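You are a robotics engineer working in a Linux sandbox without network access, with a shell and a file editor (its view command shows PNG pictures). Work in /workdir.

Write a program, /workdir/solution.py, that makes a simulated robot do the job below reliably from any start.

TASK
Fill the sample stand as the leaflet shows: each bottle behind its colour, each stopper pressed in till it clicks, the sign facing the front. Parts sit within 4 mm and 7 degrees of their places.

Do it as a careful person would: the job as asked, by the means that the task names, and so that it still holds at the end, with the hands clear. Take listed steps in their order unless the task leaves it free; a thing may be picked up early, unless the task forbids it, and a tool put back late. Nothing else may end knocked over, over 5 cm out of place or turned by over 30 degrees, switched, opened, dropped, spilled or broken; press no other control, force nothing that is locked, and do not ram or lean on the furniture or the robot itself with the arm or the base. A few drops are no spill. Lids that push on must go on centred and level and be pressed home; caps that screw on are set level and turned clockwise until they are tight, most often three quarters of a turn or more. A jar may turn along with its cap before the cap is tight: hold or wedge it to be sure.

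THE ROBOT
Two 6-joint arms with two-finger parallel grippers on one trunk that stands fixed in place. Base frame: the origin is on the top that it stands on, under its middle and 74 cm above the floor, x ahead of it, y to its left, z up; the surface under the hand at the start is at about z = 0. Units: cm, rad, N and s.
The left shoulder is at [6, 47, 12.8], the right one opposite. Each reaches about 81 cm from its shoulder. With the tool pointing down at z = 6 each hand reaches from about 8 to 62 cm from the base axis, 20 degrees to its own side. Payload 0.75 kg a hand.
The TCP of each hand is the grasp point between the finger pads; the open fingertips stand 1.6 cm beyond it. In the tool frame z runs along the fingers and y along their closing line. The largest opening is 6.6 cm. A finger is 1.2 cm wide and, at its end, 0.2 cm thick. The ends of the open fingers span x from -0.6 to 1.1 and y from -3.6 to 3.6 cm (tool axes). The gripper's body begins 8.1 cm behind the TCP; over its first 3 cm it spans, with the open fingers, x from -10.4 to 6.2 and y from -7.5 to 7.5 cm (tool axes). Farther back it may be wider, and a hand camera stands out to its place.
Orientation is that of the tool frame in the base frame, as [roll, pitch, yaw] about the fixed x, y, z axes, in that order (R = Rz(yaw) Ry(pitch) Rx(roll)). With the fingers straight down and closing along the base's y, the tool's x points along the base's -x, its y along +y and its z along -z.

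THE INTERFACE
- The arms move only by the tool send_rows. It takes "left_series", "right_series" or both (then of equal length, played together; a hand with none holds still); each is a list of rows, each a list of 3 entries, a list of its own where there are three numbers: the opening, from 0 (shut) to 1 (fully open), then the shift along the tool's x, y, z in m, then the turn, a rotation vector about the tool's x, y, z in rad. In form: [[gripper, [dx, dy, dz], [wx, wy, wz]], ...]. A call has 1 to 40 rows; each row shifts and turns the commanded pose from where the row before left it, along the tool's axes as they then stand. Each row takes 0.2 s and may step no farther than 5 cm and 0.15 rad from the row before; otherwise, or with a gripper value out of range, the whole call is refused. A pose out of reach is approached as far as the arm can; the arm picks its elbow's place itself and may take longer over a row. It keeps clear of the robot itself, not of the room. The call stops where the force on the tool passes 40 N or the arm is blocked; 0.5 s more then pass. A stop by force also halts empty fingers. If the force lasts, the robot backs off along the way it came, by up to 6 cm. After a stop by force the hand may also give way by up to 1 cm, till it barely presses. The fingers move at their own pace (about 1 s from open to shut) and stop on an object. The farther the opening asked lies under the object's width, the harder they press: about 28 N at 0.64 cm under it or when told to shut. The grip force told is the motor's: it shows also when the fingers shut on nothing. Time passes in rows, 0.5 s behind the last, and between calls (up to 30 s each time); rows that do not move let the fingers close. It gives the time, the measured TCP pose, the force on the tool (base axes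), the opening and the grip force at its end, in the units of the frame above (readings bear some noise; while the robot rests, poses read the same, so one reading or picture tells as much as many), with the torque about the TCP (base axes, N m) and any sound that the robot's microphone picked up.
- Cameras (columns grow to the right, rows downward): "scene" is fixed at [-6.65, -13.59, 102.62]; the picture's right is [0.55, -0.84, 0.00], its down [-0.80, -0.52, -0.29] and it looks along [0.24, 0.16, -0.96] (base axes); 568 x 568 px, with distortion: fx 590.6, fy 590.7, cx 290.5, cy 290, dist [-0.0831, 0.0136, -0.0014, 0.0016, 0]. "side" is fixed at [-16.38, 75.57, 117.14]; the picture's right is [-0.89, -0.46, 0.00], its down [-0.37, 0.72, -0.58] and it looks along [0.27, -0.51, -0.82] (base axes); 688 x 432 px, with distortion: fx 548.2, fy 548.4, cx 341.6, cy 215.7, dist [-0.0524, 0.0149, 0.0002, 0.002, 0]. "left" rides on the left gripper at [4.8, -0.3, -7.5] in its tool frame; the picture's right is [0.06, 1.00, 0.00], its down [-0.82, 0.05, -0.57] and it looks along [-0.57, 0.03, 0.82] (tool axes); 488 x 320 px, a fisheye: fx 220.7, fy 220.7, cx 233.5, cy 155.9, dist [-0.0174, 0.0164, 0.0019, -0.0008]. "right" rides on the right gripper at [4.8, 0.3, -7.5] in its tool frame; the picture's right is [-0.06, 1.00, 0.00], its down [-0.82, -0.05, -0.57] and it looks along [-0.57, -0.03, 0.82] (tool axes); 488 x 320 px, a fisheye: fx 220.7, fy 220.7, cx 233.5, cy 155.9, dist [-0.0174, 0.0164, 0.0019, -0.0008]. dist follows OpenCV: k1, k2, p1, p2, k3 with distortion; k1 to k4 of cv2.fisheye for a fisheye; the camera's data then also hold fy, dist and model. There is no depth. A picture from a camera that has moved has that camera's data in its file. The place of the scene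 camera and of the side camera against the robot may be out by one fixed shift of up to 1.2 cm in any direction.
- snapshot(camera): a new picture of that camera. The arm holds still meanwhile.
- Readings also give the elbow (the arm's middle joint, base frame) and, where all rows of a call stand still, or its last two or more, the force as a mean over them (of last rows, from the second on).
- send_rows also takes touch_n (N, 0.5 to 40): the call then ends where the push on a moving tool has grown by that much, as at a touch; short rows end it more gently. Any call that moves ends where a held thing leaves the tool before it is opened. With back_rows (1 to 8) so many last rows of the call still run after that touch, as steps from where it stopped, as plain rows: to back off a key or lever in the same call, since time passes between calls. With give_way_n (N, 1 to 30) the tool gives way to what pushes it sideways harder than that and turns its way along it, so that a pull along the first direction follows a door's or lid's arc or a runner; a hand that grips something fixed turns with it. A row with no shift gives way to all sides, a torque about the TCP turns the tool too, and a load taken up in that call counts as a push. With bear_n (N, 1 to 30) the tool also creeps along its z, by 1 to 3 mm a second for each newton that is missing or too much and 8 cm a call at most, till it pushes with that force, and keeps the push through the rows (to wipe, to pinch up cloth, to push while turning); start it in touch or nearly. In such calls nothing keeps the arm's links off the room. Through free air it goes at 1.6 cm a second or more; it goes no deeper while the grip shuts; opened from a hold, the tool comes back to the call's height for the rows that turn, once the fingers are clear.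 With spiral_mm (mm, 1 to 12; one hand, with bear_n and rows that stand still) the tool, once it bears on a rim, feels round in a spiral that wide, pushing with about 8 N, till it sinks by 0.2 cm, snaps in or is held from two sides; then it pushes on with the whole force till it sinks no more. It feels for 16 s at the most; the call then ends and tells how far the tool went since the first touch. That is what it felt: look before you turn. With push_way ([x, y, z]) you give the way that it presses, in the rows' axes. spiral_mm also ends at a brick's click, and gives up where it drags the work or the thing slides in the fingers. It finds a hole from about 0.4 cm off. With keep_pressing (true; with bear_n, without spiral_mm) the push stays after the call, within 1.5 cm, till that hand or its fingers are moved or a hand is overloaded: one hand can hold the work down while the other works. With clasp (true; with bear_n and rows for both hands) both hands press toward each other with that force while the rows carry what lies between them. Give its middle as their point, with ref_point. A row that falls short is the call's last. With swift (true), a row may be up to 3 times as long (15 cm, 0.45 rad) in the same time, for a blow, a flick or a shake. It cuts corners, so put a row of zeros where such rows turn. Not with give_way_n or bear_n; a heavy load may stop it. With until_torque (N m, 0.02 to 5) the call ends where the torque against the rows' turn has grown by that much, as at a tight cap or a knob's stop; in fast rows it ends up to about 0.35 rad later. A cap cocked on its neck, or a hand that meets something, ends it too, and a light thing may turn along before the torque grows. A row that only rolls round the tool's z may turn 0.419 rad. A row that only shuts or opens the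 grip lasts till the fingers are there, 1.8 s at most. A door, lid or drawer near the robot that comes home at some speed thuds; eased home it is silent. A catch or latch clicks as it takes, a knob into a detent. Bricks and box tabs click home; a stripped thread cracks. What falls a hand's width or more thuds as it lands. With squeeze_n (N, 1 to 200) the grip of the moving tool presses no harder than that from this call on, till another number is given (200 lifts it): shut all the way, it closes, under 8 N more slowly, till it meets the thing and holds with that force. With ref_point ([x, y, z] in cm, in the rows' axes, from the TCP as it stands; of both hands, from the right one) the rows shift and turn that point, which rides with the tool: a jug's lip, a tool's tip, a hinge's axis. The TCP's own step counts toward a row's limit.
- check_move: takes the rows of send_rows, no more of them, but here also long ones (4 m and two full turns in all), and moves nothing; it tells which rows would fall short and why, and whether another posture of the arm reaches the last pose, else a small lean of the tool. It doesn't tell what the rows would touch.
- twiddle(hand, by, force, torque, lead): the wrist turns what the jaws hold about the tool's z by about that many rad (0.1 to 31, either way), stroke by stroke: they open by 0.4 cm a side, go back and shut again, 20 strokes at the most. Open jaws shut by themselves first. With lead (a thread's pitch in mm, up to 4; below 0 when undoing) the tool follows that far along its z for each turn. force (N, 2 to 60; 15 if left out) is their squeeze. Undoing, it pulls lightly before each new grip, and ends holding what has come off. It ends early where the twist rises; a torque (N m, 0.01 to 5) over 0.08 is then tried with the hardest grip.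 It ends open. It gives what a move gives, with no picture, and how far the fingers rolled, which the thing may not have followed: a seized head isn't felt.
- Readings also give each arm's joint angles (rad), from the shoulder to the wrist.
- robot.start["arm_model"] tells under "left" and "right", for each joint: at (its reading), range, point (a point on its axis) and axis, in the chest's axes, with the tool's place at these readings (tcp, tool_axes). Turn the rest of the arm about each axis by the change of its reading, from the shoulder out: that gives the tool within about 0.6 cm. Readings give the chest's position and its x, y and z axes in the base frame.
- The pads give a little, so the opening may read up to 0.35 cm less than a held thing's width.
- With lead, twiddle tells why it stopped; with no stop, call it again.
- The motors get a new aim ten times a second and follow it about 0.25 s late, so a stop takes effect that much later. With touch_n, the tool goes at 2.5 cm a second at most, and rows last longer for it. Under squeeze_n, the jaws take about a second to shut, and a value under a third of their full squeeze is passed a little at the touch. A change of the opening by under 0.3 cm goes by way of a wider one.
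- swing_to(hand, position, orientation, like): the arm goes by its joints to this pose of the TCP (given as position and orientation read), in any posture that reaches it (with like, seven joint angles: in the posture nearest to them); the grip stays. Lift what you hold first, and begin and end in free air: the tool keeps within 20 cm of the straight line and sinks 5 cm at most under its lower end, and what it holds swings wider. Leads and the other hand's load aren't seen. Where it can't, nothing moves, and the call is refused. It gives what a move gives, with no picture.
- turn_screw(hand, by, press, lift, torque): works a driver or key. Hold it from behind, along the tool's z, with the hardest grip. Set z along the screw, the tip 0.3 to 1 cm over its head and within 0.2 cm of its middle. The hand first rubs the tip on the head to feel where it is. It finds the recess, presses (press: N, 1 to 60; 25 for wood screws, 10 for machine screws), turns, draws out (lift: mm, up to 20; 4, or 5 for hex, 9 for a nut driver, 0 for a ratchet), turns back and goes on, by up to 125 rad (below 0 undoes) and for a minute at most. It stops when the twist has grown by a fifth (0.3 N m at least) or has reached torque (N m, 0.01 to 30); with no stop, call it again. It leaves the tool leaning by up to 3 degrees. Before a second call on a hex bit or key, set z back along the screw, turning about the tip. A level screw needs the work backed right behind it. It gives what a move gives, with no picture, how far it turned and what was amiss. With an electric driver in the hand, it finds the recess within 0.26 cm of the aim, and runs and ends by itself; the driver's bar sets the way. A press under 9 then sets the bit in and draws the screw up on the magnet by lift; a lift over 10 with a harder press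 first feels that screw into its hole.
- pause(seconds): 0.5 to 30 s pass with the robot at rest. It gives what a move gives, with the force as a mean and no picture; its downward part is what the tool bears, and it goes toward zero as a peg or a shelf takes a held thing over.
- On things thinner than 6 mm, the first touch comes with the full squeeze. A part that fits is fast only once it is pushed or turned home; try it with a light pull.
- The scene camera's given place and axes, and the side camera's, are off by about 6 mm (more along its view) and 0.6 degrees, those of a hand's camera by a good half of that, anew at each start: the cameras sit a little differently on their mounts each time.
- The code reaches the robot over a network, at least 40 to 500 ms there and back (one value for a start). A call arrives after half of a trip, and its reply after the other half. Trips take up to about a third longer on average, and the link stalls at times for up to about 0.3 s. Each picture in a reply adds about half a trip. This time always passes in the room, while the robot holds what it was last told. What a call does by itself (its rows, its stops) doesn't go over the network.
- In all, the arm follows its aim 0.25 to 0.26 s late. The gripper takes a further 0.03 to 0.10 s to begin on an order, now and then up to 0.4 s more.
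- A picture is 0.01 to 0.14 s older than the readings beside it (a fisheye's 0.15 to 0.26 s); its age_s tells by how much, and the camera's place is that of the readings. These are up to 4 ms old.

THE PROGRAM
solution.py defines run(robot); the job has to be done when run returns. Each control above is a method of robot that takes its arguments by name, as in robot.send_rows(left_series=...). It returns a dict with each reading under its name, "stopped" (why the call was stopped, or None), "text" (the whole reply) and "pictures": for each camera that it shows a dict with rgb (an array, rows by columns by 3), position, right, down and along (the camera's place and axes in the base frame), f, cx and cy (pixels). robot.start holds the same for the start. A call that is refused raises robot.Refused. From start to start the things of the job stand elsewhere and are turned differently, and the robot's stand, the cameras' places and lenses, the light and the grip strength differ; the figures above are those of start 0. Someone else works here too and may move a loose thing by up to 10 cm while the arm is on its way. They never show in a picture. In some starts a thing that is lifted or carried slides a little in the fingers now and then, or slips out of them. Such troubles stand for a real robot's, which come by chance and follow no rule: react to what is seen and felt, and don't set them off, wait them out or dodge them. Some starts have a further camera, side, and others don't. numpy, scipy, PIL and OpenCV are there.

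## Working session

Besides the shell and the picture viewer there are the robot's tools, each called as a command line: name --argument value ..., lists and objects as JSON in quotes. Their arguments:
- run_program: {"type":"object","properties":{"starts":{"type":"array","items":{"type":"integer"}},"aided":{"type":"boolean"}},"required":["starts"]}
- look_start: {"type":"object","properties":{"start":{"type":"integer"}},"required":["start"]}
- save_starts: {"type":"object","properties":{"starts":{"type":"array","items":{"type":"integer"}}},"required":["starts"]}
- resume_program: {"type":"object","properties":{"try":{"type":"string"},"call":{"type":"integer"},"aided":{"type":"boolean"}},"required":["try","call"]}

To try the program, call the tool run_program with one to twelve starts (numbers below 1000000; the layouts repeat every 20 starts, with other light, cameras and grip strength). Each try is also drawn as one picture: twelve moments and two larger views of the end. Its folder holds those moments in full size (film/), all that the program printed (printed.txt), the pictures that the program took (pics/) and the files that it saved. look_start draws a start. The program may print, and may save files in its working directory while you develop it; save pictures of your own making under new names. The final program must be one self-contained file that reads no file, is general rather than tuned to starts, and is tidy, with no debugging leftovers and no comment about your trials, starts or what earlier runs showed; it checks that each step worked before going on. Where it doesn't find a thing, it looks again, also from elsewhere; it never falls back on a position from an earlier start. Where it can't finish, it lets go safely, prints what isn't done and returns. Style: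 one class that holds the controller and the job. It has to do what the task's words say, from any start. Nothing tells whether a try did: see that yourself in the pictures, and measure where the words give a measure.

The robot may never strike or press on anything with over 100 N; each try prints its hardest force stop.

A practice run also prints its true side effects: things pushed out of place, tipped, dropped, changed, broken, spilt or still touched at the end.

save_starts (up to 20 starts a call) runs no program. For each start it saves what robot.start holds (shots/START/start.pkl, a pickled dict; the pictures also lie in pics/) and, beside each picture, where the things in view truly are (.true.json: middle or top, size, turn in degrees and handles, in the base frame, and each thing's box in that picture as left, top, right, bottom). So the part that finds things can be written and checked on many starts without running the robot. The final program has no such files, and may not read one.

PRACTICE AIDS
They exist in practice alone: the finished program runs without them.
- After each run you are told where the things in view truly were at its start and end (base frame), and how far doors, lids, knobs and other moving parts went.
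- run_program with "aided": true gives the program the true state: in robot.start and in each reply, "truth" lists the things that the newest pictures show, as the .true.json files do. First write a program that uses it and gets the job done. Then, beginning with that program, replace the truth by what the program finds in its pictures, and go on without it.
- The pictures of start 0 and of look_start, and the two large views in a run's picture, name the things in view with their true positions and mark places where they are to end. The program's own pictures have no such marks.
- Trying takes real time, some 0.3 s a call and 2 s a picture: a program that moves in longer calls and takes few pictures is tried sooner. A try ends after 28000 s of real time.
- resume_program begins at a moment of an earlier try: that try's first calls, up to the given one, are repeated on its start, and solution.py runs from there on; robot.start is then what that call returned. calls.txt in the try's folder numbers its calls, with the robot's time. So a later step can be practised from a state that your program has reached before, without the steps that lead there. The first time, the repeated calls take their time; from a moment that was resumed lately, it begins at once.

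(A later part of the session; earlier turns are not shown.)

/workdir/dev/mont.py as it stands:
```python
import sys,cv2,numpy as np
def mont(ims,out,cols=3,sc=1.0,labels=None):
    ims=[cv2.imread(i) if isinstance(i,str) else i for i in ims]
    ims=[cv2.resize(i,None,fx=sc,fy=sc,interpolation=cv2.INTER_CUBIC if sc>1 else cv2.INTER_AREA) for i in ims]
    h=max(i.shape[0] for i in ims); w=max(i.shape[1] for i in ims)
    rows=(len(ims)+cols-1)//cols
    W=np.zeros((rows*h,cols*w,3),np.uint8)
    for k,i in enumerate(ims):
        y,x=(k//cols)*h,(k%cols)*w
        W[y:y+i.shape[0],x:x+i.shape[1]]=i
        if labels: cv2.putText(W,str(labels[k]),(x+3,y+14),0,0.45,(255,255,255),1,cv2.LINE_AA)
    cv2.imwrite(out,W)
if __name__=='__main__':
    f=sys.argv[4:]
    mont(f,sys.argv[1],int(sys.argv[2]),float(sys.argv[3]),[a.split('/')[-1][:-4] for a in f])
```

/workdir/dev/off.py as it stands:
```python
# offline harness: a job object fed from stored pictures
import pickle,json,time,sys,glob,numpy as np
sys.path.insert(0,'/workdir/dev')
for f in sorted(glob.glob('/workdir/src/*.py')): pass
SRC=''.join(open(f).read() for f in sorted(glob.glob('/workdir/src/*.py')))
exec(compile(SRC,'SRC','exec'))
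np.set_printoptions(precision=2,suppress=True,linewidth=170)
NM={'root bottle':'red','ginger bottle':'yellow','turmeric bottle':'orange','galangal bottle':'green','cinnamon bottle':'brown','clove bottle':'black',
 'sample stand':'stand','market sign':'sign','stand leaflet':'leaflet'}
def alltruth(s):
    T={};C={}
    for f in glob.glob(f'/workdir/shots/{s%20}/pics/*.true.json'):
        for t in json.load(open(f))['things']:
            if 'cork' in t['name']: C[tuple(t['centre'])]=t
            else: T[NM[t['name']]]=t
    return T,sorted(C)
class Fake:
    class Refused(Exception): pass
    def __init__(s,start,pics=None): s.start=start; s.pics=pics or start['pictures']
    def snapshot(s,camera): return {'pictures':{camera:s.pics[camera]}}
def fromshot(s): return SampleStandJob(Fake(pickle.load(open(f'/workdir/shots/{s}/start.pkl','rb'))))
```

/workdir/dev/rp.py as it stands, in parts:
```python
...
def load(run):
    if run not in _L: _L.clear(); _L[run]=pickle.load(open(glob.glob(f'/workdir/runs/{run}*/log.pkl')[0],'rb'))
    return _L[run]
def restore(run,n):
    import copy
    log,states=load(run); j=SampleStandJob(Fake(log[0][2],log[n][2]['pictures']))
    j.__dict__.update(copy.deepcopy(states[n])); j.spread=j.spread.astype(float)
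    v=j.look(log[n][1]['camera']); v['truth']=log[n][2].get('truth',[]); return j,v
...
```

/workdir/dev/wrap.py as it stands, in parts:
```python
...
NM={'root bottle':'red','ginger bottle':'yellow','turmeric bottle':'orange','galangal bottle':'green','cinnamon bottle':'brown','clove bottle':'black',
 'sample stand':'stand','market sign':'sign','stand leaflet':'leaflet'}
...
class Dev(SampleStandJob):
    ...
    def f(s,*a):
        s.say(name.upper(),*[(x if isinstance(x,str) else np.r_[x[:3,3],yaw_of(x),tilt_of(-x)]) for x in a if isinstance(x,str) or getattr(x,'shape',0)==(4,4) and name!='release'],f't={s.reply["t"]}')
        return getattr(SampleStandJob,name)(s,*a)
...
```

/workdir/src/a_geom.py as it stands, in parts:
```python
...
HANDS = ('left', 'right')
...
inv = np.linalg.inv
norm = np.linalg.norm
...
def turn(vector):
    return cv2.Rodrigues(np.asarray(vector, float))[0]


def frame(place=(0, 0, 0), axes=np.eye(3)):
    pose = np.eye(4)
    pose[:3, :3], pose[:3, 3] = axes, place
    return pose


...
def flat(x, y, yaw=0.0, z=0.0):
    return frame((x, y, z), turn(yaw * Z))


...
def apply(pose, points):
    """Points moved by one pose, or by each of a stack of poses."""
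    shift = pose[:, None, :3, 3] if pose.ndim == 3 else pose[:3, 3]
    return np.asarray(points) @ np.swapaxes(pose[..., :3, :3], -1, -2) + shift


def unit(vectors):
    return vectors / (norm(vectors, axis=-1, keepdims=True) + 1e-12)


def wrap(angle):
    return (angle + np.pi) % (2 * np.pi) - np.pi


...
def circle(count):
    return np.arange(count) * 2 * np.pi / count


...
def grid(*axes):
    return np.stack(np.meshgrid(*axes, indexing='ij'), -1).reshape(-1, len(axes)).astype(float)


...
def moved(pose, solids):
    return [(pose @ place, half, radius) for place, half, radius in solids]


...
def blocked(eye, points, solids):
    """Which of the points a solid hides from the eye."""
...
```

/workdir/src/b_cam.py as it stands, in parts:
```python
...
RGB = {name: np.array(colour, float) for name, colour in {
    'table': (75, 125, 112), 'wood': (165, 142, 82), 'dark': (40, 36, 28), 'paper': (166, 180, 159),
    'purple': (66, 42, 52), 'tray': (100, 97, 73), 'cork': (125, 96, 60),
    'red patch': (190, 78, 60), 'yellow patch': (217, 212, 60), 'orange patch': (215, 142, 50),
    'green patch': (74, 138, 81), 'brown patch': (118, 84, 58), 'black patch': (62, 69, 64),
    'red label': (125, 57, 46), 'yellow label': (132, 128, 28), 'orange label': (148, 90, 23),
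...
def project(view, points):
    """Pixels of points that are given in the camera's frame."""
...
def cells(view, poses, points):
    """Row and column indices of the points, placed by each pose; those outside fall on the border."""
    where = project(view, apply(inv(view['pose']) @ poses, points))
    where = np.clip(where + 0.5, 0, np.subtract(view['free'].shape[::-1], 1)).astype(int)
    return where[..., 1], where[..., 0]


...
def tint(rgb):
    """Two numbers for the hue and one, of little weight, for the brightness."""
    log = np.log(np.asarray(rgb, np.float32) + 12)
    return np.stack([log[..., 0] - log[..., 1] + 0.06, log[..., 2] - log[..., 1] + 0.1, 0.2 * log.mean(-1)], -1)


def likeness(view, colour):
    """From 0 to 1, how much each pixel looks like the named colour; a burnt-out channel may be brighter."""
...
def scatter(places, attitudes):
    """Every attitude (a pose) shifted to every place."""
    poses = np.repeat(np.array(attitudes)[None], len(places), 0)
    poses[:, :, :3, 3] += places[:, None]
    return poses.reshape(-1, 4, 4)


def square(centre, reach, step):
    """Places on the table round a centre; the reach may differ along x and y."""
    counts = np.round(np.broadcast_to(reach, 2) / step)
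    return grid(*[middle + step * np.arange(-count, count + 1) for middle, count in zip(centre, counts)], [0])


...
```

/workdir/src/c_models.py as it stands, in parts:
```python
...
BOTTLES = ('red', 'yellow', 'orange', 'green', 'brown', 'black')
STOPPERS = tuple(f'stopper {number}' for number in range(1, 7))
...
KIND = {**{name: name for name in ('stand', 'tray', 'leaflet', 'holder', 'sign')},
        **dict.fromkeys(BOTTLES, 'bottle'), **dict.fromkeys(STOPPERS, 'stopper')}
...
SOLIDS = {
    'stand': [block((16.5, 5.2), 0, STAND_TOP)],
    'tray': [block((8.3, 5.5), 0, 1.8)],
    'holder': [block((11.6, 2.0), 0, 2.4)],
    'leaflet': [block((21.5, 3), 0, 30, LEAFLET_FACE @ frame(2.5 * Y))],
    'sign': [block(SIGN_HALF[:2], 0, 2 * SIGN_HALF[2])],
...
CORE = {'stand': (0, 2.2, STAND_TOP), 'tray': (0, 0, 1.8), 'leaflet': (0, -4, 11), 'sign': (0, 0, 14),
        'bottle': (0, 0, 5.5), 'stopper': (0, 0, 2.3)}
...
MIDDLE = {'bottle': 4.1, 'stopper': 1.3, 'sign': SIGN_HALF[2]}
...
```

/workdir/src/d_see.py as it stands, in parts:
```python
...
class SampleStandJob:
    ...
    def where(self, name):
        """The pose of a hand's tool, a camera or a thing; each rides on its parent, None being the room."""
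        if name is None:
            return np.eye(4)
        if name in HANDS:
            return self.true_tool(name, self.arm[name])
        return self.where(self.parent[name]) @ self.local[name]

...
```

View /workdir/v/a.png

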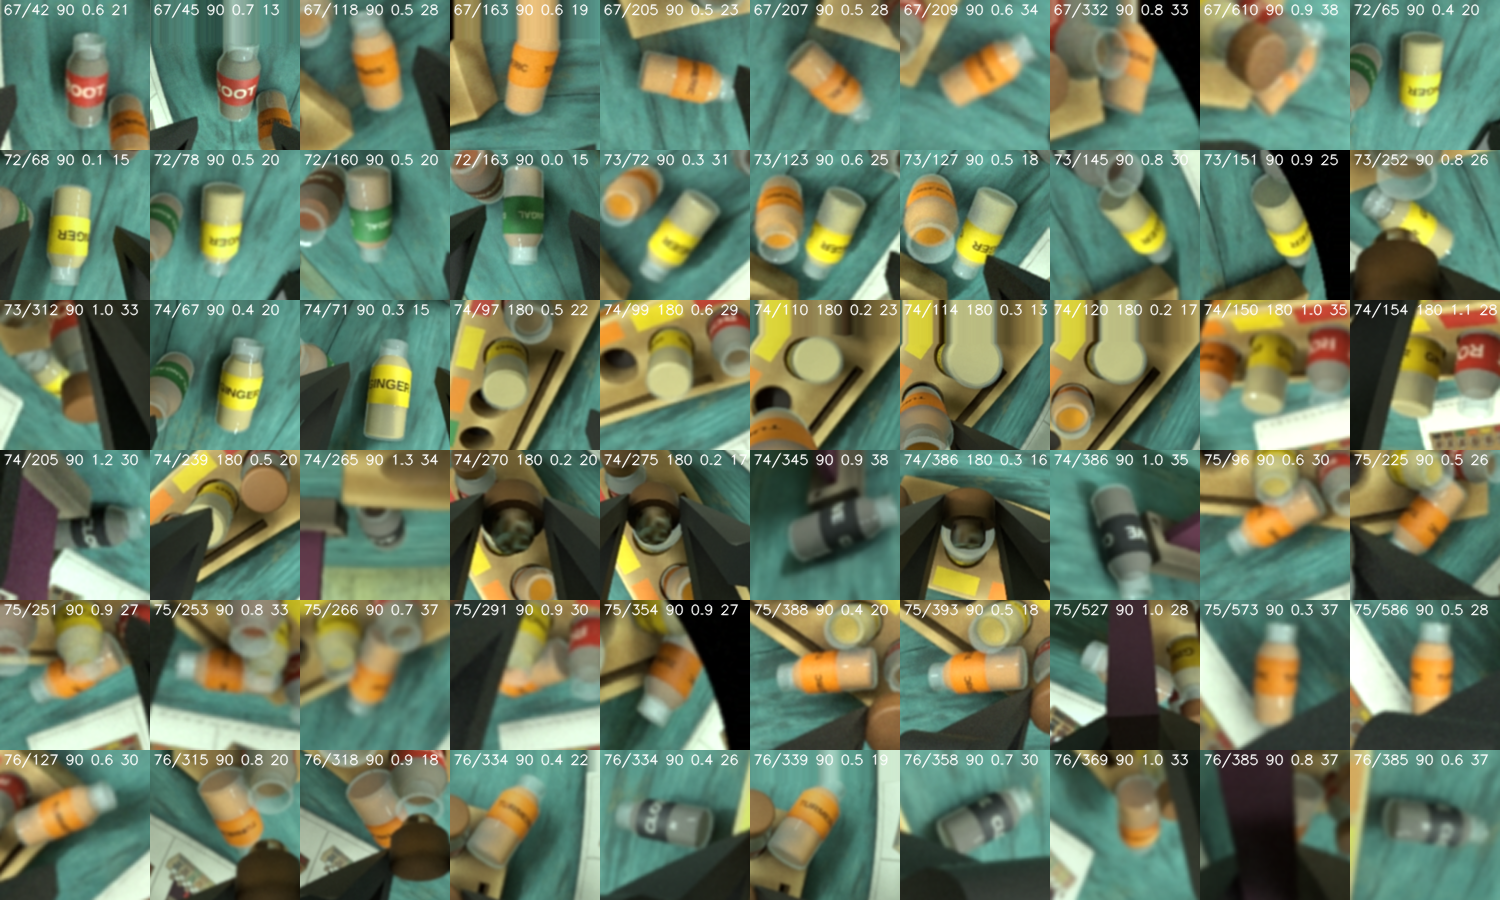

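```bash
cd /workdir && cat > dev/q24.py <<'EOF'
# collect hand views of loose round parts (fallen or upright on the table) with truth -> /tmp/loose.pkl
exec(open('/workdir/dev/rp.py').read().split("if __name__")[0])
out={}
for d in sorted(sum([glob.glob(f'/workdir/runs/{r}*') for r in sys.argv[1].split(',')],[])):
    run=d.split('/')[-1]
    if not glob.glob(d+'/log.pkl'): continue
    log,states=load(run)
    for n in sorted(states):
        cam=log[n][1].get('camera')
        if cam not in HANDS: continue
        v=None
        for t in log[n][2].get('truth',[]):
            cork='cork' in t['name']
            if (cork or 'bottle' in t['name']) and (t['tilt']>20 and t['centre'][2]<6 and not(t['tilt']>150 and not cork) or cork and t['centre'][2]<1.5):
                if v is None: j,v=restore(run,n)
                c=np.array(t['centre']); way=c-v['pose'][:3,3]; p=project(v,apply(inv(v['pose']),c))
                if not(40<p[0]<448 and 30<p[1]<290) or not v['free'][int(p[1]),int(p[0])] or not 16<norm(way)<36 or j.load(cam): continue
                name='stopper 1' if cork else NM[t['name']]
                sc=[s for m in KIND if m in j.local and m!=name and norm(apply(j.where(m),CORE.get(KIND[m],(0,0,0)))-c)>3 for s in moved(j.where(m),SOLIDS[KIND[m]])]
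                if blocked(v['pose'][:3,3],c[None],sc)[0]: continue
                st=[x for x in log[n][2]['truth'] if 'stand' in x['name'] and 'leaf' not in x['name']]
                key=(run,name,tuple(np.round(c)),t['tilt']//10)
                out.setdefault(key,[]).append(dict({k:v[k] for k in ('pose','free','image','burnt','f','fy','cx','cy','dist','model','camera')},n=n,t=t,screens=sc))
pickle.dump(out,open('/tmp/loose.pkl','wb'))
for k,V in out.items(): print(k,[v['n'] for v in V],V[0]['t'].keys() if k==list(out)[0] else '')
EOF
python dev/q24.py 020,027_start1106,019_start66 | sed 's/np.float64//g'; python -c "
import pickle;d=pickle.load(open('/tmp/loose.pkl','rb'));print(list(d.values())[0][0]['t'])"
```

```text
('019_start66', 'yellow', ((18.0), (51.0), (2.0)), 9) [80, 106] dict_keys(['name', 'centre', 'size', 'yaw', 'tilt', 'foot_top_z'])
('019_start66', 'stopper 1', ((15.0), (3.0), (1.0)), 0) [324] 
('020_start67', 'red', ((38.0), (35.0), (2.0)), 9) [42] 
('020_start67', 'orange', ((28.0), (36.0), (2.0)), 9) [118, 121, 160, 163, 205, 207, 209] 
('020_start67', 'stopper 1', ((16.0), (-1.0), (1.0)), 0) [237] 
('020_start67', 'stopper 1', ((13.0), (-6.0), (1.0)), 18) [283] 
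('020_start67', 'stopper 1', ((16.0), (-1.0), (1.0)), 18) [412, 438, 687] 
('020_start67', 'stopper 1', ((37.0), (0.0), (1.0)), 5) [427, 429, 438] 
('020_start67', 'stopper 1', ((13.0), (8.0), (1.0)), 9) [687] 
('020_start67', 'stopper 1', ((25.0), (-12.0), (3.0)), 6) [817, 819] 
('020_start72', 'yellow', ((25.0), (40.0), (2.0)), 9) [65, 78, 87, 98, 110, 119, 198] 
('020_start72', 'green', ((24.0), (24.0), (2.0)), 9) [160] 
('020_start72', 'stopper 1', ((32.0), (-5.0), (1.0)), 18) [297, 306, 315] 
('020_start73', 'yellow', ((32.0), (21.0), (2.0)), 9) [72, 98, 123, 127, 145, 151, 180, 202] 
('020_start73', 'stopper 1', ((36.0), (-11.0), (1.0)), 18) [281, 290, 300] 
('020_start74', 'yellow', ((29.0), (46.0), (2.0)), 9) [67] 
('020_start74', 'black', ((46.0), (-7.0), (2.0)), 9) [205, 245, 265] 
('020_start74', 'stopper 1', ((16.0), (-1.0), (1.0)), 0) [221] 
('020_start74', 'stopper 1', ((22.0), (-3.0), (1.0)), 18) [260] 
('020_start75', 'orange', ((38.0), (20.0), (6.0)), 9) [96, 122, 148, 163, 189, 215, 235, 253, 255, 275, 293, 300, 302, 313, 331, 354, 402, 444, 484] 
('020_start75', 'stopper 1', ((15.0), (-3.0), (1.0)), 0) [379, 425] 
('020_start75', 'stopper 1', ((16.0), (-3.0), (1.0)), 0) [467] 
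('020_start76', 'orange', ((33.0), (16.0), (6.0)), 9) [127, 133, 153, 179, 185, 205, 231, 237, 324, 347, 369, 401] 
('020_start76', 'black', ((18.0), (5.0), (2.0)), 9) [347, 401] 
('020_start78', 'orange', ((28.0), (32.0), (2.0)), 9) [245, 248] 
('020_start78', 'orange', ((27.0), (30.0), (2.0)), 9) [300] 
('020_start78', 'stopper 1', ((-1.0), (-35.0), (1.0)), 9) [337, 346, 355, 364, 373, 382] 
('020_start78', 'stopper 1', ((15.0), (-1.0), (1.0)), 0) [431] 
('027_start1106', 'yellow', ((25.0), (48.0), (2.0)), 9) [65, 77] 
('027_start1106', 'stopper 1', ((15.0), (2.0), (1.0)), 0) [357] 
{'name': 'ginger bottle', 'centre': [18.1, 50.7, 1.7], 'size': [3.4, 3.4, 8.2], 'yaw': 4.0, 'tilt': 90, 'foot_top_z': [-0.4, 3.8]}
```

```bash
cd /workdir && cat > dev/q25.py <<'EOF'
exec(open('/workdir/dev/off.py').read())
from mont import mont
RGB['plug']=np.array([170,155,115.]); RGB['glass']=np.array([135,165,155.])
COATS = {**dict.fromkeys(STOPPERS, [(0.85, 1.1, 'plug'), (1.35, 2.6, 'cork')]),
         **{colour: [(1.7, 2.76, colour + ' spice'), (1.7, 5.67, colour + ' label'), (1.7, 6.7, colour + ' spice'),
                     (1.25, 8.2, 'glass')] for colour in BOTTLES}}
GRAIN={'bottle':0.5,'stopper':0.3}
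def coat(name, eye):
    radii, tops, colours = zip(*COATS[name])
    sight = unit(tops[-1] / 2 * Z - eye)
    across = unit(np.cross(sight, (0.01, 0.02, 1)))
    span = np.arange(-9, 10) * GRAIN[KIND[name]]
    rays = tops[-1] / 2 * Z + grid(span, span, np.linspace(span[0], span[-1], 50)) @ [across, np.cross(sight, across), sight]
    section = np.searchsorted((0, *tops), rays[:, 2])
    inside = (norm(rays[:, :2], axis=1) < np.take((0, *radii, 0), section)).reshape(-1, 50)
    hits = (inside & (inside.cumsum(1) == 1)).ravel()
    return [(rays[hits & (section == k + 1)], colour) for k, colour in enumerate(colours)]
def resemblance(views,name,poses):
    total=np.zeros(len(poses)); n=0
    for view in views:
        for points,colour in coat(name,apply(inv(poses[len(poses)//2]),view['pose'][:3,3])):
            if len(points): total+=((likeness(view,colour)-0.35)*(view['free']>0))[cells(view,poses,points)].sum(1); n+=len(points)
    return total*GRAIN[KIND[name]]**2/len(views)
TILTS={'bottle':(0,np.pi/2,np.pi),'stopper':(0,1.03,np.pi/2,np.pi)}
def examine(views,name,centre):
    kind=KIND[name]; res=[]
    for tilt in TILTS[kind]:
        for yaw in circle(16 if 0<tilt<3 else 1):
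            att=flat(0,0,yaw)@frame(axes=turn(tilt*Y))@frame(-MIDDLE[kind]*Z)
            places=np.vstack([square(centre,3,0.6)+z*Z for z in np.arange(1.3,8.3,0.7)])
            poses=scatter(places,[att]); s=resemblance(views,name,poses); res.append((s.max(),tilt,yaw,poses[s.argmax()]))
    res.sort(key=lambda r:-r[0]); fine=[]
    for s,tilt,yaw,pose in res[:8]:
        for step in (.3,.15):
            poses=scatter(step*grid(*[[-1,0,1]]*3),[pose]); s=resemblance(views,name,poses); pose=poses[s.argmax()]
        fine.append((s.max(),tilt,yaw,pose))
    fine.sort(key=lambda r:-r[0]); return fine
if __name__=='__main__':
  D=pickle.load(open('/tmp/loose.pkl','rb')); ims=[];lab=[]
  for k,V in D.items():
    if sys.argv[1] not in k[1] and not(sys.argv[1]=='bottle' and k[1] in BOTTLES): continue
    V=V[:3]; name=k[1]; t=V[0]['t']; t0=time.time()
    for v in V: v['likeness']={}
    F=examine(V,name,np.array(t['centre'])[:2]); s,tilt,yaw,pose=F[0]
    alt=[f for f in F if abs(f[1]-tilt)>.1 or abs(wrap(f[2]-yaw))>1]
    print(k[0][-2:],name,len(V),'true',t['tilt'],'got',int(np.degrees(tilt)),f'{s:.2f} err',apply(pose,MIDDLE[KIND[name]]*Z)-t['centre'],'alt',[(int(np.degrees(a[1])),round(a[0],2)) for a in alt[:2]],f'{time.time()-t0:.1f}s',flush=True)
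    for v in V[:2]:
        c=np.array(t['centre']); p=project(v,apply(inv(v['pose']),c)); h=int((6.5 if name in BOTTLES else 3)*220/norm(c-v['pose'][:3,3])); S=190/(2*h)
        im=cv2.resize(cv2.getRectSubPix(np.clip(v['image']*1.15,0,255).astype(np.uint8),(2*h,2*h),tuple(p))[...,::-1],(190,190),interpolation=cv2.INTER_CUBIC)
        for i,(P,col) in enumerate(coat(name,apply(inv(pose),v['pose'][:3,3]))):
            for q in project(v,apply(inv(v['pose'])@pose,P.reshape(-1,3))): cv2.circle(im,tuple(np.int32((q-p)*S+95)),1,[(0,0,255),(255,0,0),(0,0,255),(0,255,0)][i],-1)
        ims.append(im); lab.append(f'{k[0][-2:]} {t["tilt"]}/{int(np.degrees(tilt))}')
  mont(ims,'/workdir/v/a.png',8,1.0,lab)
EOF
python dev/q25.py stopper
```

```text
66 stopper 1 1 true 0 got 90 2.85 err [-0.3  -0.75 -0.45] alt [(59, np.float64(2.81)), (59, np.float64(2.76))] 0.6s
67 stopper 1 1 true 0 got 59 3.24 err [-1.2  -0.15 -0.45] alt [(90, np.float64(3.06)), (90, np.float64(2.99))] 0.4s
67 stopper 1 1 true 180 got 180 0.86 err [-1.65  0.45 -0.45] alt [(90, np.float64(0.32)), (90, np.float64(0.25))] 0.4s
67 stopper 1 3 true 180 got 59 0.59 err [3.45 3.45 7.45] alt [(0, np.float64(0.54)), (59, np.float64(0.42))] 1.2s
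67 stopper 1 3 true 59 got 59 2.19 err [-1.2   0.75 -0.15] alt [(90, np.float64(2.03)), (59, np.float64(1.94))] 1.7s
67 stopper 1 1 true 91 got 90 1.82 err [-1.2   0.9   0.25] alt [(90, np.float64(1.23)), (90, np.float64(1.2))] 0.6s
67 stopper 1 2 true 64 got 59 2.27 err [-2.55  2.85 -1.85] alt [(59, np.float64(2.19)), (59, np.float64(2.18))] 1.1s
72 stopper 1 3 true 180 got 180 1.41 err [ 0.3  1.2 -0.3] alt [(90, np.float64(0.67)), (90, np.float64(0.63))] 1.3s
73 stopper 1 3 true 180 got 0 1.26 err [-3.15  3.45  6.15] alt [(59, np.float64(1.21)), (90, np.float64(1.14))] 1.5s
74 stopper 1 1 true 0 got 59 2.80 err [-1.35 -0.3  -0.45] alt [(90, np.float64(2.74)), (90, np.float64(2.74))] 0.5s
74 stopper 1 1 true 180 got 59 2.38 err [3.45 1.65 6.7 ] alt [(59, np.float64(2.38)), (90, np.float64(2.31))] 0.6s
75 stopper 1 2 true 0 got 90 3.04 err [-0.75 -0.75 -0.45] alt [(59, np.float64(3.01)), (59, np.float64(2.89))] 1.0s
75 stopper 1 1 true 0 got 59 3.30 err [-0.45 -0.6  -0.45] alt [(90, np.float64(3.2)), (90, np.float64(3.19))] 0.6s
78 stopper 1 3 true 91 got 90 1.56 err [-0.15  1.2  -0.55] alt [(59, np.float64(1.24)), (59, np.float64(1.13))] 1.6s
78 stopper 1 1 true 0 got 90 3.14 err [-0.45 -0.15 -0.45] alt [(59, np.float64(3.0)), (59, np.float64(2.97))] 0.5s
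06 stopper 1 1 true 0 got 90 3.15 err [-0.45 -0.75 -0.45] alt [(59, np.float64(3.12)), (59, np.float64(3.11))] 0.5s
```

View /workdir/v/a.png

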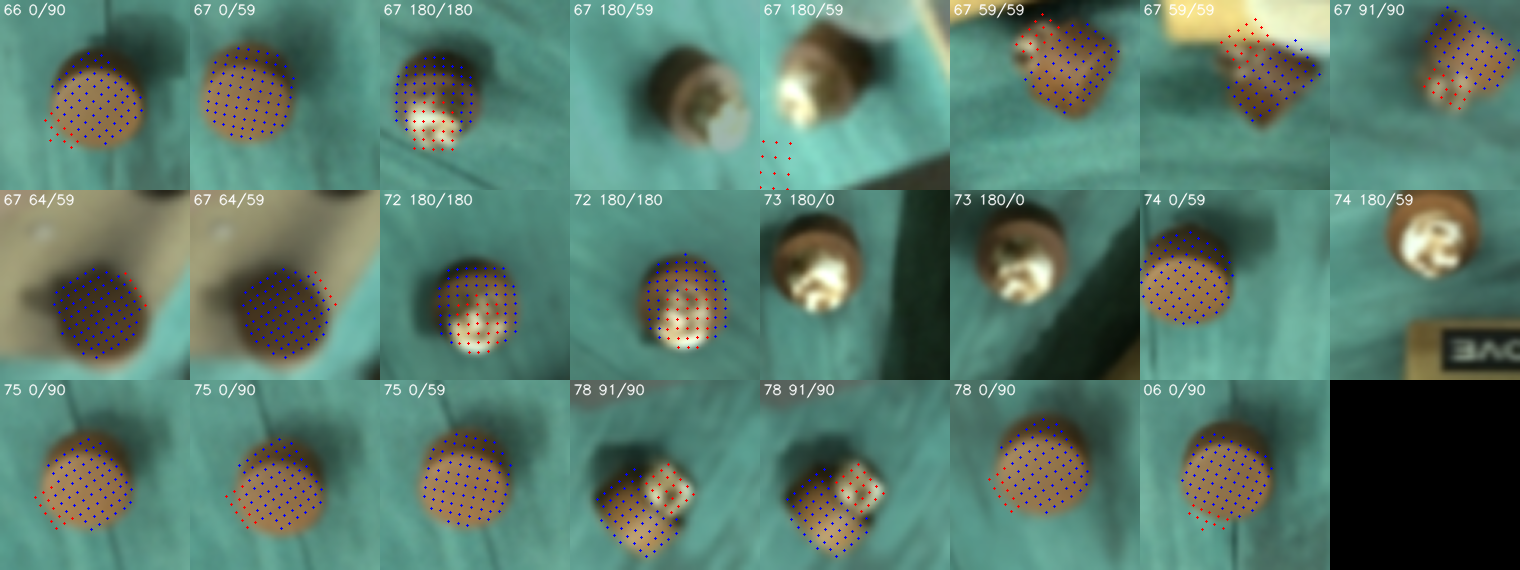

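```bash
cd /workdir && cat > dev/q25.py <<'EOF'
exec(open('/workdir/dev/off.py').read())
from mont import mont
RGB['plug']=np.array([165,155,120.]); RGB['glass']=np.array([135,165,155.])
COATS = {**dict.fromkeys(STOPPERS, [(0.85, 1.1, 'plug'), (1.35, 2.6, 'cork')]),
         **{colour: [(1.7, 2.76, colour + ' spice'), (1.7, 5.67, colour + ' label'), (1.7, 6.7, colour + ' spice'),
                     (1.25, 8.2, 'glass')] for colour in BOTTLES}}
GRAIN={'bottle':0.45,'stopper':0.2}
def coat(name, eye):
    radii, tops, colours = zip(*COATS[name])
    sight = unit(tops[-1] / 2 * Z - eye)
    across = unit(np.cross(sight, (0.01, 0.02, 1)))
    span = np.arange(-10, 11) * GRAIN[KIND[name]]
    rays = tops[-1] / 2 * Z + grid(span, span, np.linspace(span[0], span[-1], 50)) @ [across, np.cross(sight, across), sight]
    section = np.searchsorted((0, *tops), rays[:, 2])
    inside = (norm(rays[:, :2], axis=1) < np.take((0, *radii, 0), section)).reshape(-1, 50)
    hits = (inside & (inside.cumsum(1) == 1)).ravel()
    return [(rays[hits & (section == k + 1)], colour) for k, colour in enumerate(colours)]
def evidence(view,name,ground,solids,centre):
    own=sorted({c for _,_,c in COATS[name]})
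    w=np.array([np.exp(-np.sum((tint(view['image'])-tint(RGB[c]))**2,-1)/0.2**2)+1e-20 for c in own+ground]); w/=w.sum(0)
    floor=square(centre,14,0.2); mask=np.zeros_like(view['free'])
    mask[cells(view,np.eye(4)[None],floor[blocked(view['pose'][:3,3],floor,solids)])]=1
    free=(view['free']>0)&(cv2.dilate(mask,np.ones((5,5)))==0)
    return {c:(w[k]+w[:len(own)].sum(0)-1+0.0)*free for k,c in enumerate(own)}
def resemblance(views,E,name,poses):
    total=np.zeros(len(poses))
    for view,e in zip(views,E):
        for points,colour in coat(name,apply(inv(poses[len(poses)//2]),view['pose'][:3,3])):
            if len(points): total+=e[colour][cells(view,poses,points)].sum(1)
    return total*GRAIN[KIND[name]]**2/len(views)
TILTS={'bottle':((0,4.1),(np.pi/2,1.72),(np.pi,4.1)),'stopper':((0,1.3),(1.03,1.3),(np.pi/2,1.35),(np.pi,1.3))}
def examine(views,name,centre,z0):
    kind=KIND[name]; res=[]
    ground=['table']+(['wood'] if z0>3 else ['tray'] if z0>0 else [])
    E=[evidence(v,name,ground,[s for s in v['screens'] if not(z0>0 and s[1][0]>8 and s[1][1]>5)],centre) for v in views]
    for tilt,z in TILTS[kind]:
        for yaw in circle(24 if 0<tilt<3 else 1):
            att=flat(0,0,yaw,z+z0)@frame(axes=turn(tilt*Y))@frame(-MIDDLE[kind]*Z)
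            poses=scatter(square(centre,3,0.4),[att]); s=resemblance(views,E,name,poses)
            poses=scatter(square((0,0),.3,0.1),[poses[s.argmax()]]); s=resemblance(views,E,name,poses); res.append((s.max(),tilt,yaw,poses[s.argmax()]))
    res.sort(key=lambda r:-r[0]); return res
if __name__=='__main__':
  D=pickle.load(open('/tmp/loose.pkl','rb')); ims=[];lab=[]
  for k,V in D.items():
    if sys.argv[1] not in k[1] and not(sys.argv[1]=='bottle' and k[1] in BOTTLES): continue
    V=V[:3]; name=k[1]; t=V[0]['t']; t0=time.time()
    for v in V: v['likeness']={}
    z=t['centre'][2]
    F=examine(V,name,np.array(t['centre'])[:2],4 if z>5 else 1.5 if z>2.3 else 0); s,tilt,yaw,pose=F[0]
    alt=[f for f in F if abs(f[1]-tilt)>.1 or abs(wrap(f[2]-yaw))>1]
    print(k[0][-2:],name,len(V),'true',t['tilt'],'got',int(np.degrees(tilt)),f'{s:.2f} err',apply(pose,MIDDLE[KIND[name]]*Z)-t['centre'],'alt',[(int(np.degrees(a[1])),int(np.degrees(wrap(a[2]-yaw))),float(round(a[0],2))) for a in alt[:2]],f'{time.time()-t0:.1f}s',flush=True)
    for v in V[:2]:
        c=np.array(t['centre']); p=project(v,apply(inv(v['pose']),c)); h=int((6.5 if name in BOTTLES else 3)*220/norm(c-v['pose'][:3,3])); S=190/(2*h)
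        im=cv2.resize(cv2.getRectSubPix(np.clip(v['image']*1.15,0,255).astype(np.uint8),(2*h,2*h),tuple(p))[...,::-1],(190,190),interpolation=cv2.INTER_CUBIC)
        for i,(P,col) in enumerate(coat(name,apply(inv(pose),v['pose'][:3,3]))):
            for q in project(v,apply(inv(v['pose'])@pose,P.reshape(-1,3))): cv2.circle(im,tuple(np.int32((q-p)*S+95)),1,[(0,0,255),(255,0,0),(0,0,255),(0,255,0)][i],-1)
        ims.append(im); lab.append(f'{k[0][-2:]} {t["tilt"]}/{int(np.degrees(tilt))}')
  mont(ims,'/workdir/v/a.png',8,1.0,lab)
EOF
python dev/q25.py bottle; cp v/a.png v/b.png; python dev/q25.py stopper
```

```text
66 yellow 2 true 90 got 90 16.88 err [-0.5   0.2   0.02] alt [(90, 75, 11.92), (90, 60, 11.79)] 0.7s
67 red 1 true 90 got 90 13.36 err [-1.    0.7   0.02] alt [(90, -180, 11.21), (90, 165, 9.86)] 0.4s
67 orange 3 true 90 got 90 18.21 err [-1.1   0.9   0.02] alt [(90, -180, 12.14), (90, -165, 11.44)] 1.0s
72 yellow 3 true 90 got 90 14.30 err [0.2  0.8  0.02] alt [(90, -180, 9.28), (90, 165, 7.32)] 1.1s
72 green 1 true 90 got 90 12.39 err [0.1  1.   0.02] alt [(90, -180, 7.48), (90, -59, 6.3)] 0.4s
73 yellow 3 true 90 got 90 17.10 err [ 1.1  -0.6   0.02] alt [(90, -180, 12.22), (90, -165, 11.24)] 1.0s
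74 yellow 1 true 90 got 90 18.29 err [-1.5   0.5   0.02] alt [(90, -180, 11.97), (90, 165, 10.85)] 0.4s
74 black 3 true 90 got 180 4.09 err [3.1 0.3 2.4] alt [(90, -180, 3.29), (0, 0, 3.21)] 1.1s
75 orange 3 true 90 got 90 7.58 err [-0.5   0.4   0.02] alt [(90, -180, 2.74), (90, -165, 2.57)] 1.1s
76 orange 3 true 90 got 90 8.02 err [-1.4  -0.    0.02] alt [(90, -180, 2.58), (90, 164, 1.65)] 1.1s
76 black 2 true 90 got 90 7.37 err [-1.1   0.    0.02] alt [(90, -180, 5.62), (90, -165, 4.27)] 0.6s
78 orange 2 true 90 got 90 17.68 err [0.2  0.6  0.02] alt [(90, -180, 12.35), (90, 165, 12.17)] 0.6s
78 orange 1 true 90 got 90 19.39 err [0.3  0.9  0.02] alt [(90, -165, 14.44), (90, -180, 13.88)] 0.3s
06 yellow 2 true 90 got 90 13.61 err [-0.7   0.7   0.02] alt [(90, -180, 8.25), (90, 165, 6.21)] 0.7s
66 stopper 1 1 true 0 got 59 4.11 err [ 0.1 -0.5  0. ] alt [(0, -90, 4.08), (90, 14, 3.95)] 0.6s
67 stopper 1 1 true 0 got 59 4.48 err [-1.2  0.1  0. ] alt [(90, 0, 4.37), (0, -75, 4.35)] 0.7s
67 stopper 1 1 true 180 got 180 3.52 err [-1.1  0.7  0. ] alt [(90, -45, 2.17), (90, -59, 2.15)] 0.5s
67 stopper 1 3 true 180 got 180 2.53 err [-0.9  0.9  0. ] alt [(90, 29, 1.29), (90, 15, 1.17)] 1.6s
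67 stopper 1 3 true 59 got 59 3.92 err [-1.1  0.7  0. ] alt [(90, -14, 3.35), (59, 120, 3.24)] 1.7s
67 stopper 1 1 true 91 got 90 3.56 err [-1.1   0.9   0.05] alt [(59, 14, 2.61), (59, 0, 2.6)] 0.6s
67 stopper 1 2 true 64 got 59 1.23 err [-0.7  0.7  0.1] alt [(59, -75, 1.22), (59, -90, 1.22)] 1.1s
72 stopper 1 3 true 180 got 180 3.34 err [0.3 1.1 0. ] alt [(90, -165, 1.84), (90, -180, 1.77)] 1.7s
73 stopper 1 3 true 180 got 180 3.49 err [ 1.  -0.5  0. ] alt [(90, 15, 2.17), (90, 0, 2.12)] 2.2s
74 stopper 1 1 true 0 got 59 4.67 err [-1.5  0.1  0. ] alt [(90, 0, 4.59), (90, 14, 4.59)] 0.7s
74 stopper 1 1 true 180 got 180 4.57 err [-1.6  0.7  0. ] alt [(90, 165, 2.46), (90, 104, 2.4)] 0.7s
75 stopper 1 2 true 0 got 59 4.18 err [-0.3 -0.6  0. ] alt [(90, 0, 4.14), (0, -75, 4.08)] 1.2s
75 stopper 1 1 true 0 got 59 4.65 err [-0.4 -0.4  0. ] alt [(90, 0, 4.63), (0, -75, 4.52)] 0.7s
78 stopper 1 3 true 91 got 90 3.60 err [ 0.    1.   -0.05] alt [(59, -15, 3.03), (59, 0, 2.93)] 1.7s
78 stopper 1 1 true 0 got 59 4.28 err [0. 0. 0.] alt [(90, 0, 4.28), (90, -15, 4.21)] 0.6s
06 stopper 1 1 true 0 got 59 4.39 err [-0.2 -0.2  0. ] alt [(90, 0, 4.22), (0, -90, 4.19)] 0.7s
```

View /workdir/v/a.png

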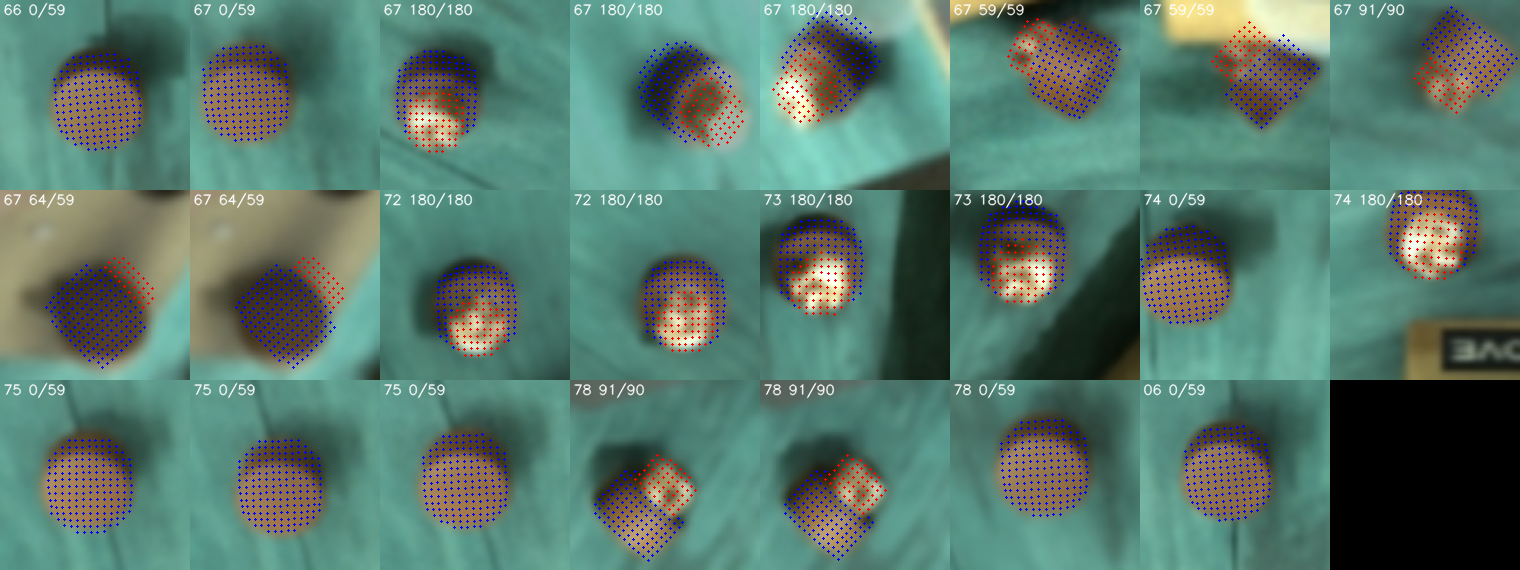

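View /workdir/v/b.png

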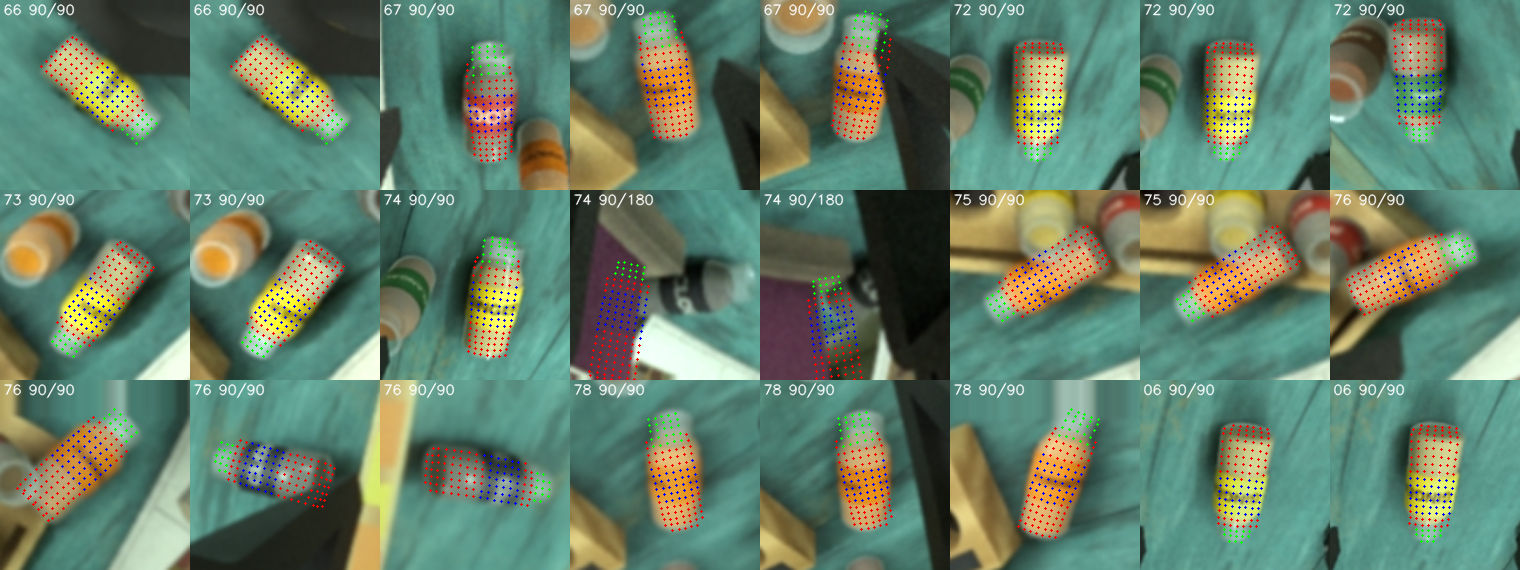

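```bash
cd /workdir && grep -h -B4 'out of reach, appr' runs/0[12]*/out.txt | grep -E 'GRASP|out of reach|INSERT|SET_DOWN' | cut -c1-230 | tail -30
```

```text
     [348] left hand out of reach, approached as far as the arm can: row 7 (row 7: joint 5 at its end (1 is at the shoulder); short by 1.6 cm and 0.0 rad)
[348] TROUBLE the left arm was stopped: out of reach
     [350] left hand out of reach, approached as far as the arm can: row 1 (row 1: joint 5 at its end (1 is at the shoulder); short by 0.4 cm and 0.0 rad)
[350] TROUBLE the left arm was stopped: out of reach
     [352] left hand out of reach, approached as far as the arm can: row 1 (row 1: joint 5 at its end (1 is at the shoulder); short by 0.5 cm and 0.0 rad)
[352] TROUBLE the left arm was stopped: out of reach
     [354] left hand out of reach, approached as far as the arm can: row 1 (row 1: joint 5 at its end (1 is at the shoulder); short by 0.5 cm and 0.0 rad)
[354] TROUBLE the left arm was stopped: out of reach
     [356] left hand out of reach, approached as far as the arm can: row 1 (row 1: joint 5 at its end (1 is at the shoulder); short by 0.4 cm and 0.0 rad)
[356] TROUBLE the left arm was stopped: out of reach
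     [358] left hand out of reach, approached as far as the arm can: row 1 (row 1: joint 5 at its end (1 is at the shoulder); short by 0.5 cm and 0.0 rad)
[358] TROUBLE the left arm was stopped: out of reach
     [360] left hand out of reach, approached as far as the arm can: row 1 (row 1: joint 5 at its end (1 is at the shoulder); short by 0.4 cm and 0.0 rad)
[360] TROUBLE the left arm was stopped: out of reach
[360] SET_DOWN right sign t=784.5
     [361] left hand out of reach, approached as far as the arm can: row 1 (row 1: joint 5 at its end (1 is at the shoulder); short by 0.4 cm and 0.0 rad)
     [115] left hand out of reach, approached as far as the arm can: row 1 (row 1: the arm can't take that pose from this posture; short by 0.0 cm and 0.07 rad)
     [130] left hand out of reach, approached as far as the arm can: row 1 (row 1: the arm can't take that pose from this posture; short by 0.0 cm and 0.07 rad)
     [72] left hand out of reach, approached as far as the arm can: row 13 (row 13: the arm would meet the robot's body; short by 0.3 cm and 0.0 rad)
[78] GRASP left yellow [24.83 41.78 2.43 1.81 0.55] t=213.8
     [82] left hand out of reach, approached as far as the arm can: row 13 (row 13: the arm would meet the robot's body; short by 0.4 cm and 0.0 rad)
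[87] GRASP left yellow [24.83 41.79 2.44 1.81 0.55] t=238.1
     [93] left hand out of reach, approached as far as the arm can: row 13 (row 13: the arm would meet the robot's body; short by 0.4 cm and 0.0 rad)
[98] GRASP left yellow [24.82 41.79 2.44 1.81 0.55] t=266.6
     [104] left hand out of reach, approached as far as the arm can: row 14 (row 14: the arm would meet the robot's body; short by 0.5 cm and 0.0 rad)
[110] GRASP left yellow [24.82 41.78 2.44 1.81 0.55] t=301.8
     [114] left hand out of reach, approached as far as the arm can: row 13 (row 13: the arm would meet the robot's body; short by 0.4 cm and 0.0 rad)
[119] GRASP left yellow [24.82 41.78 2.44 1.81 0.55] t=324.7
     [123] left hand out of reach, approached as far as the arm can: row 14 (row 14: the arm would meet the robot's body; short by 0.4 cm and 0.0 rad)
     [72] left hand out of reach, approached as far as the arm can: row 13 (row 13: the arm would meet the robot's body; short by 0.3 cm and 0.0 rad)
```

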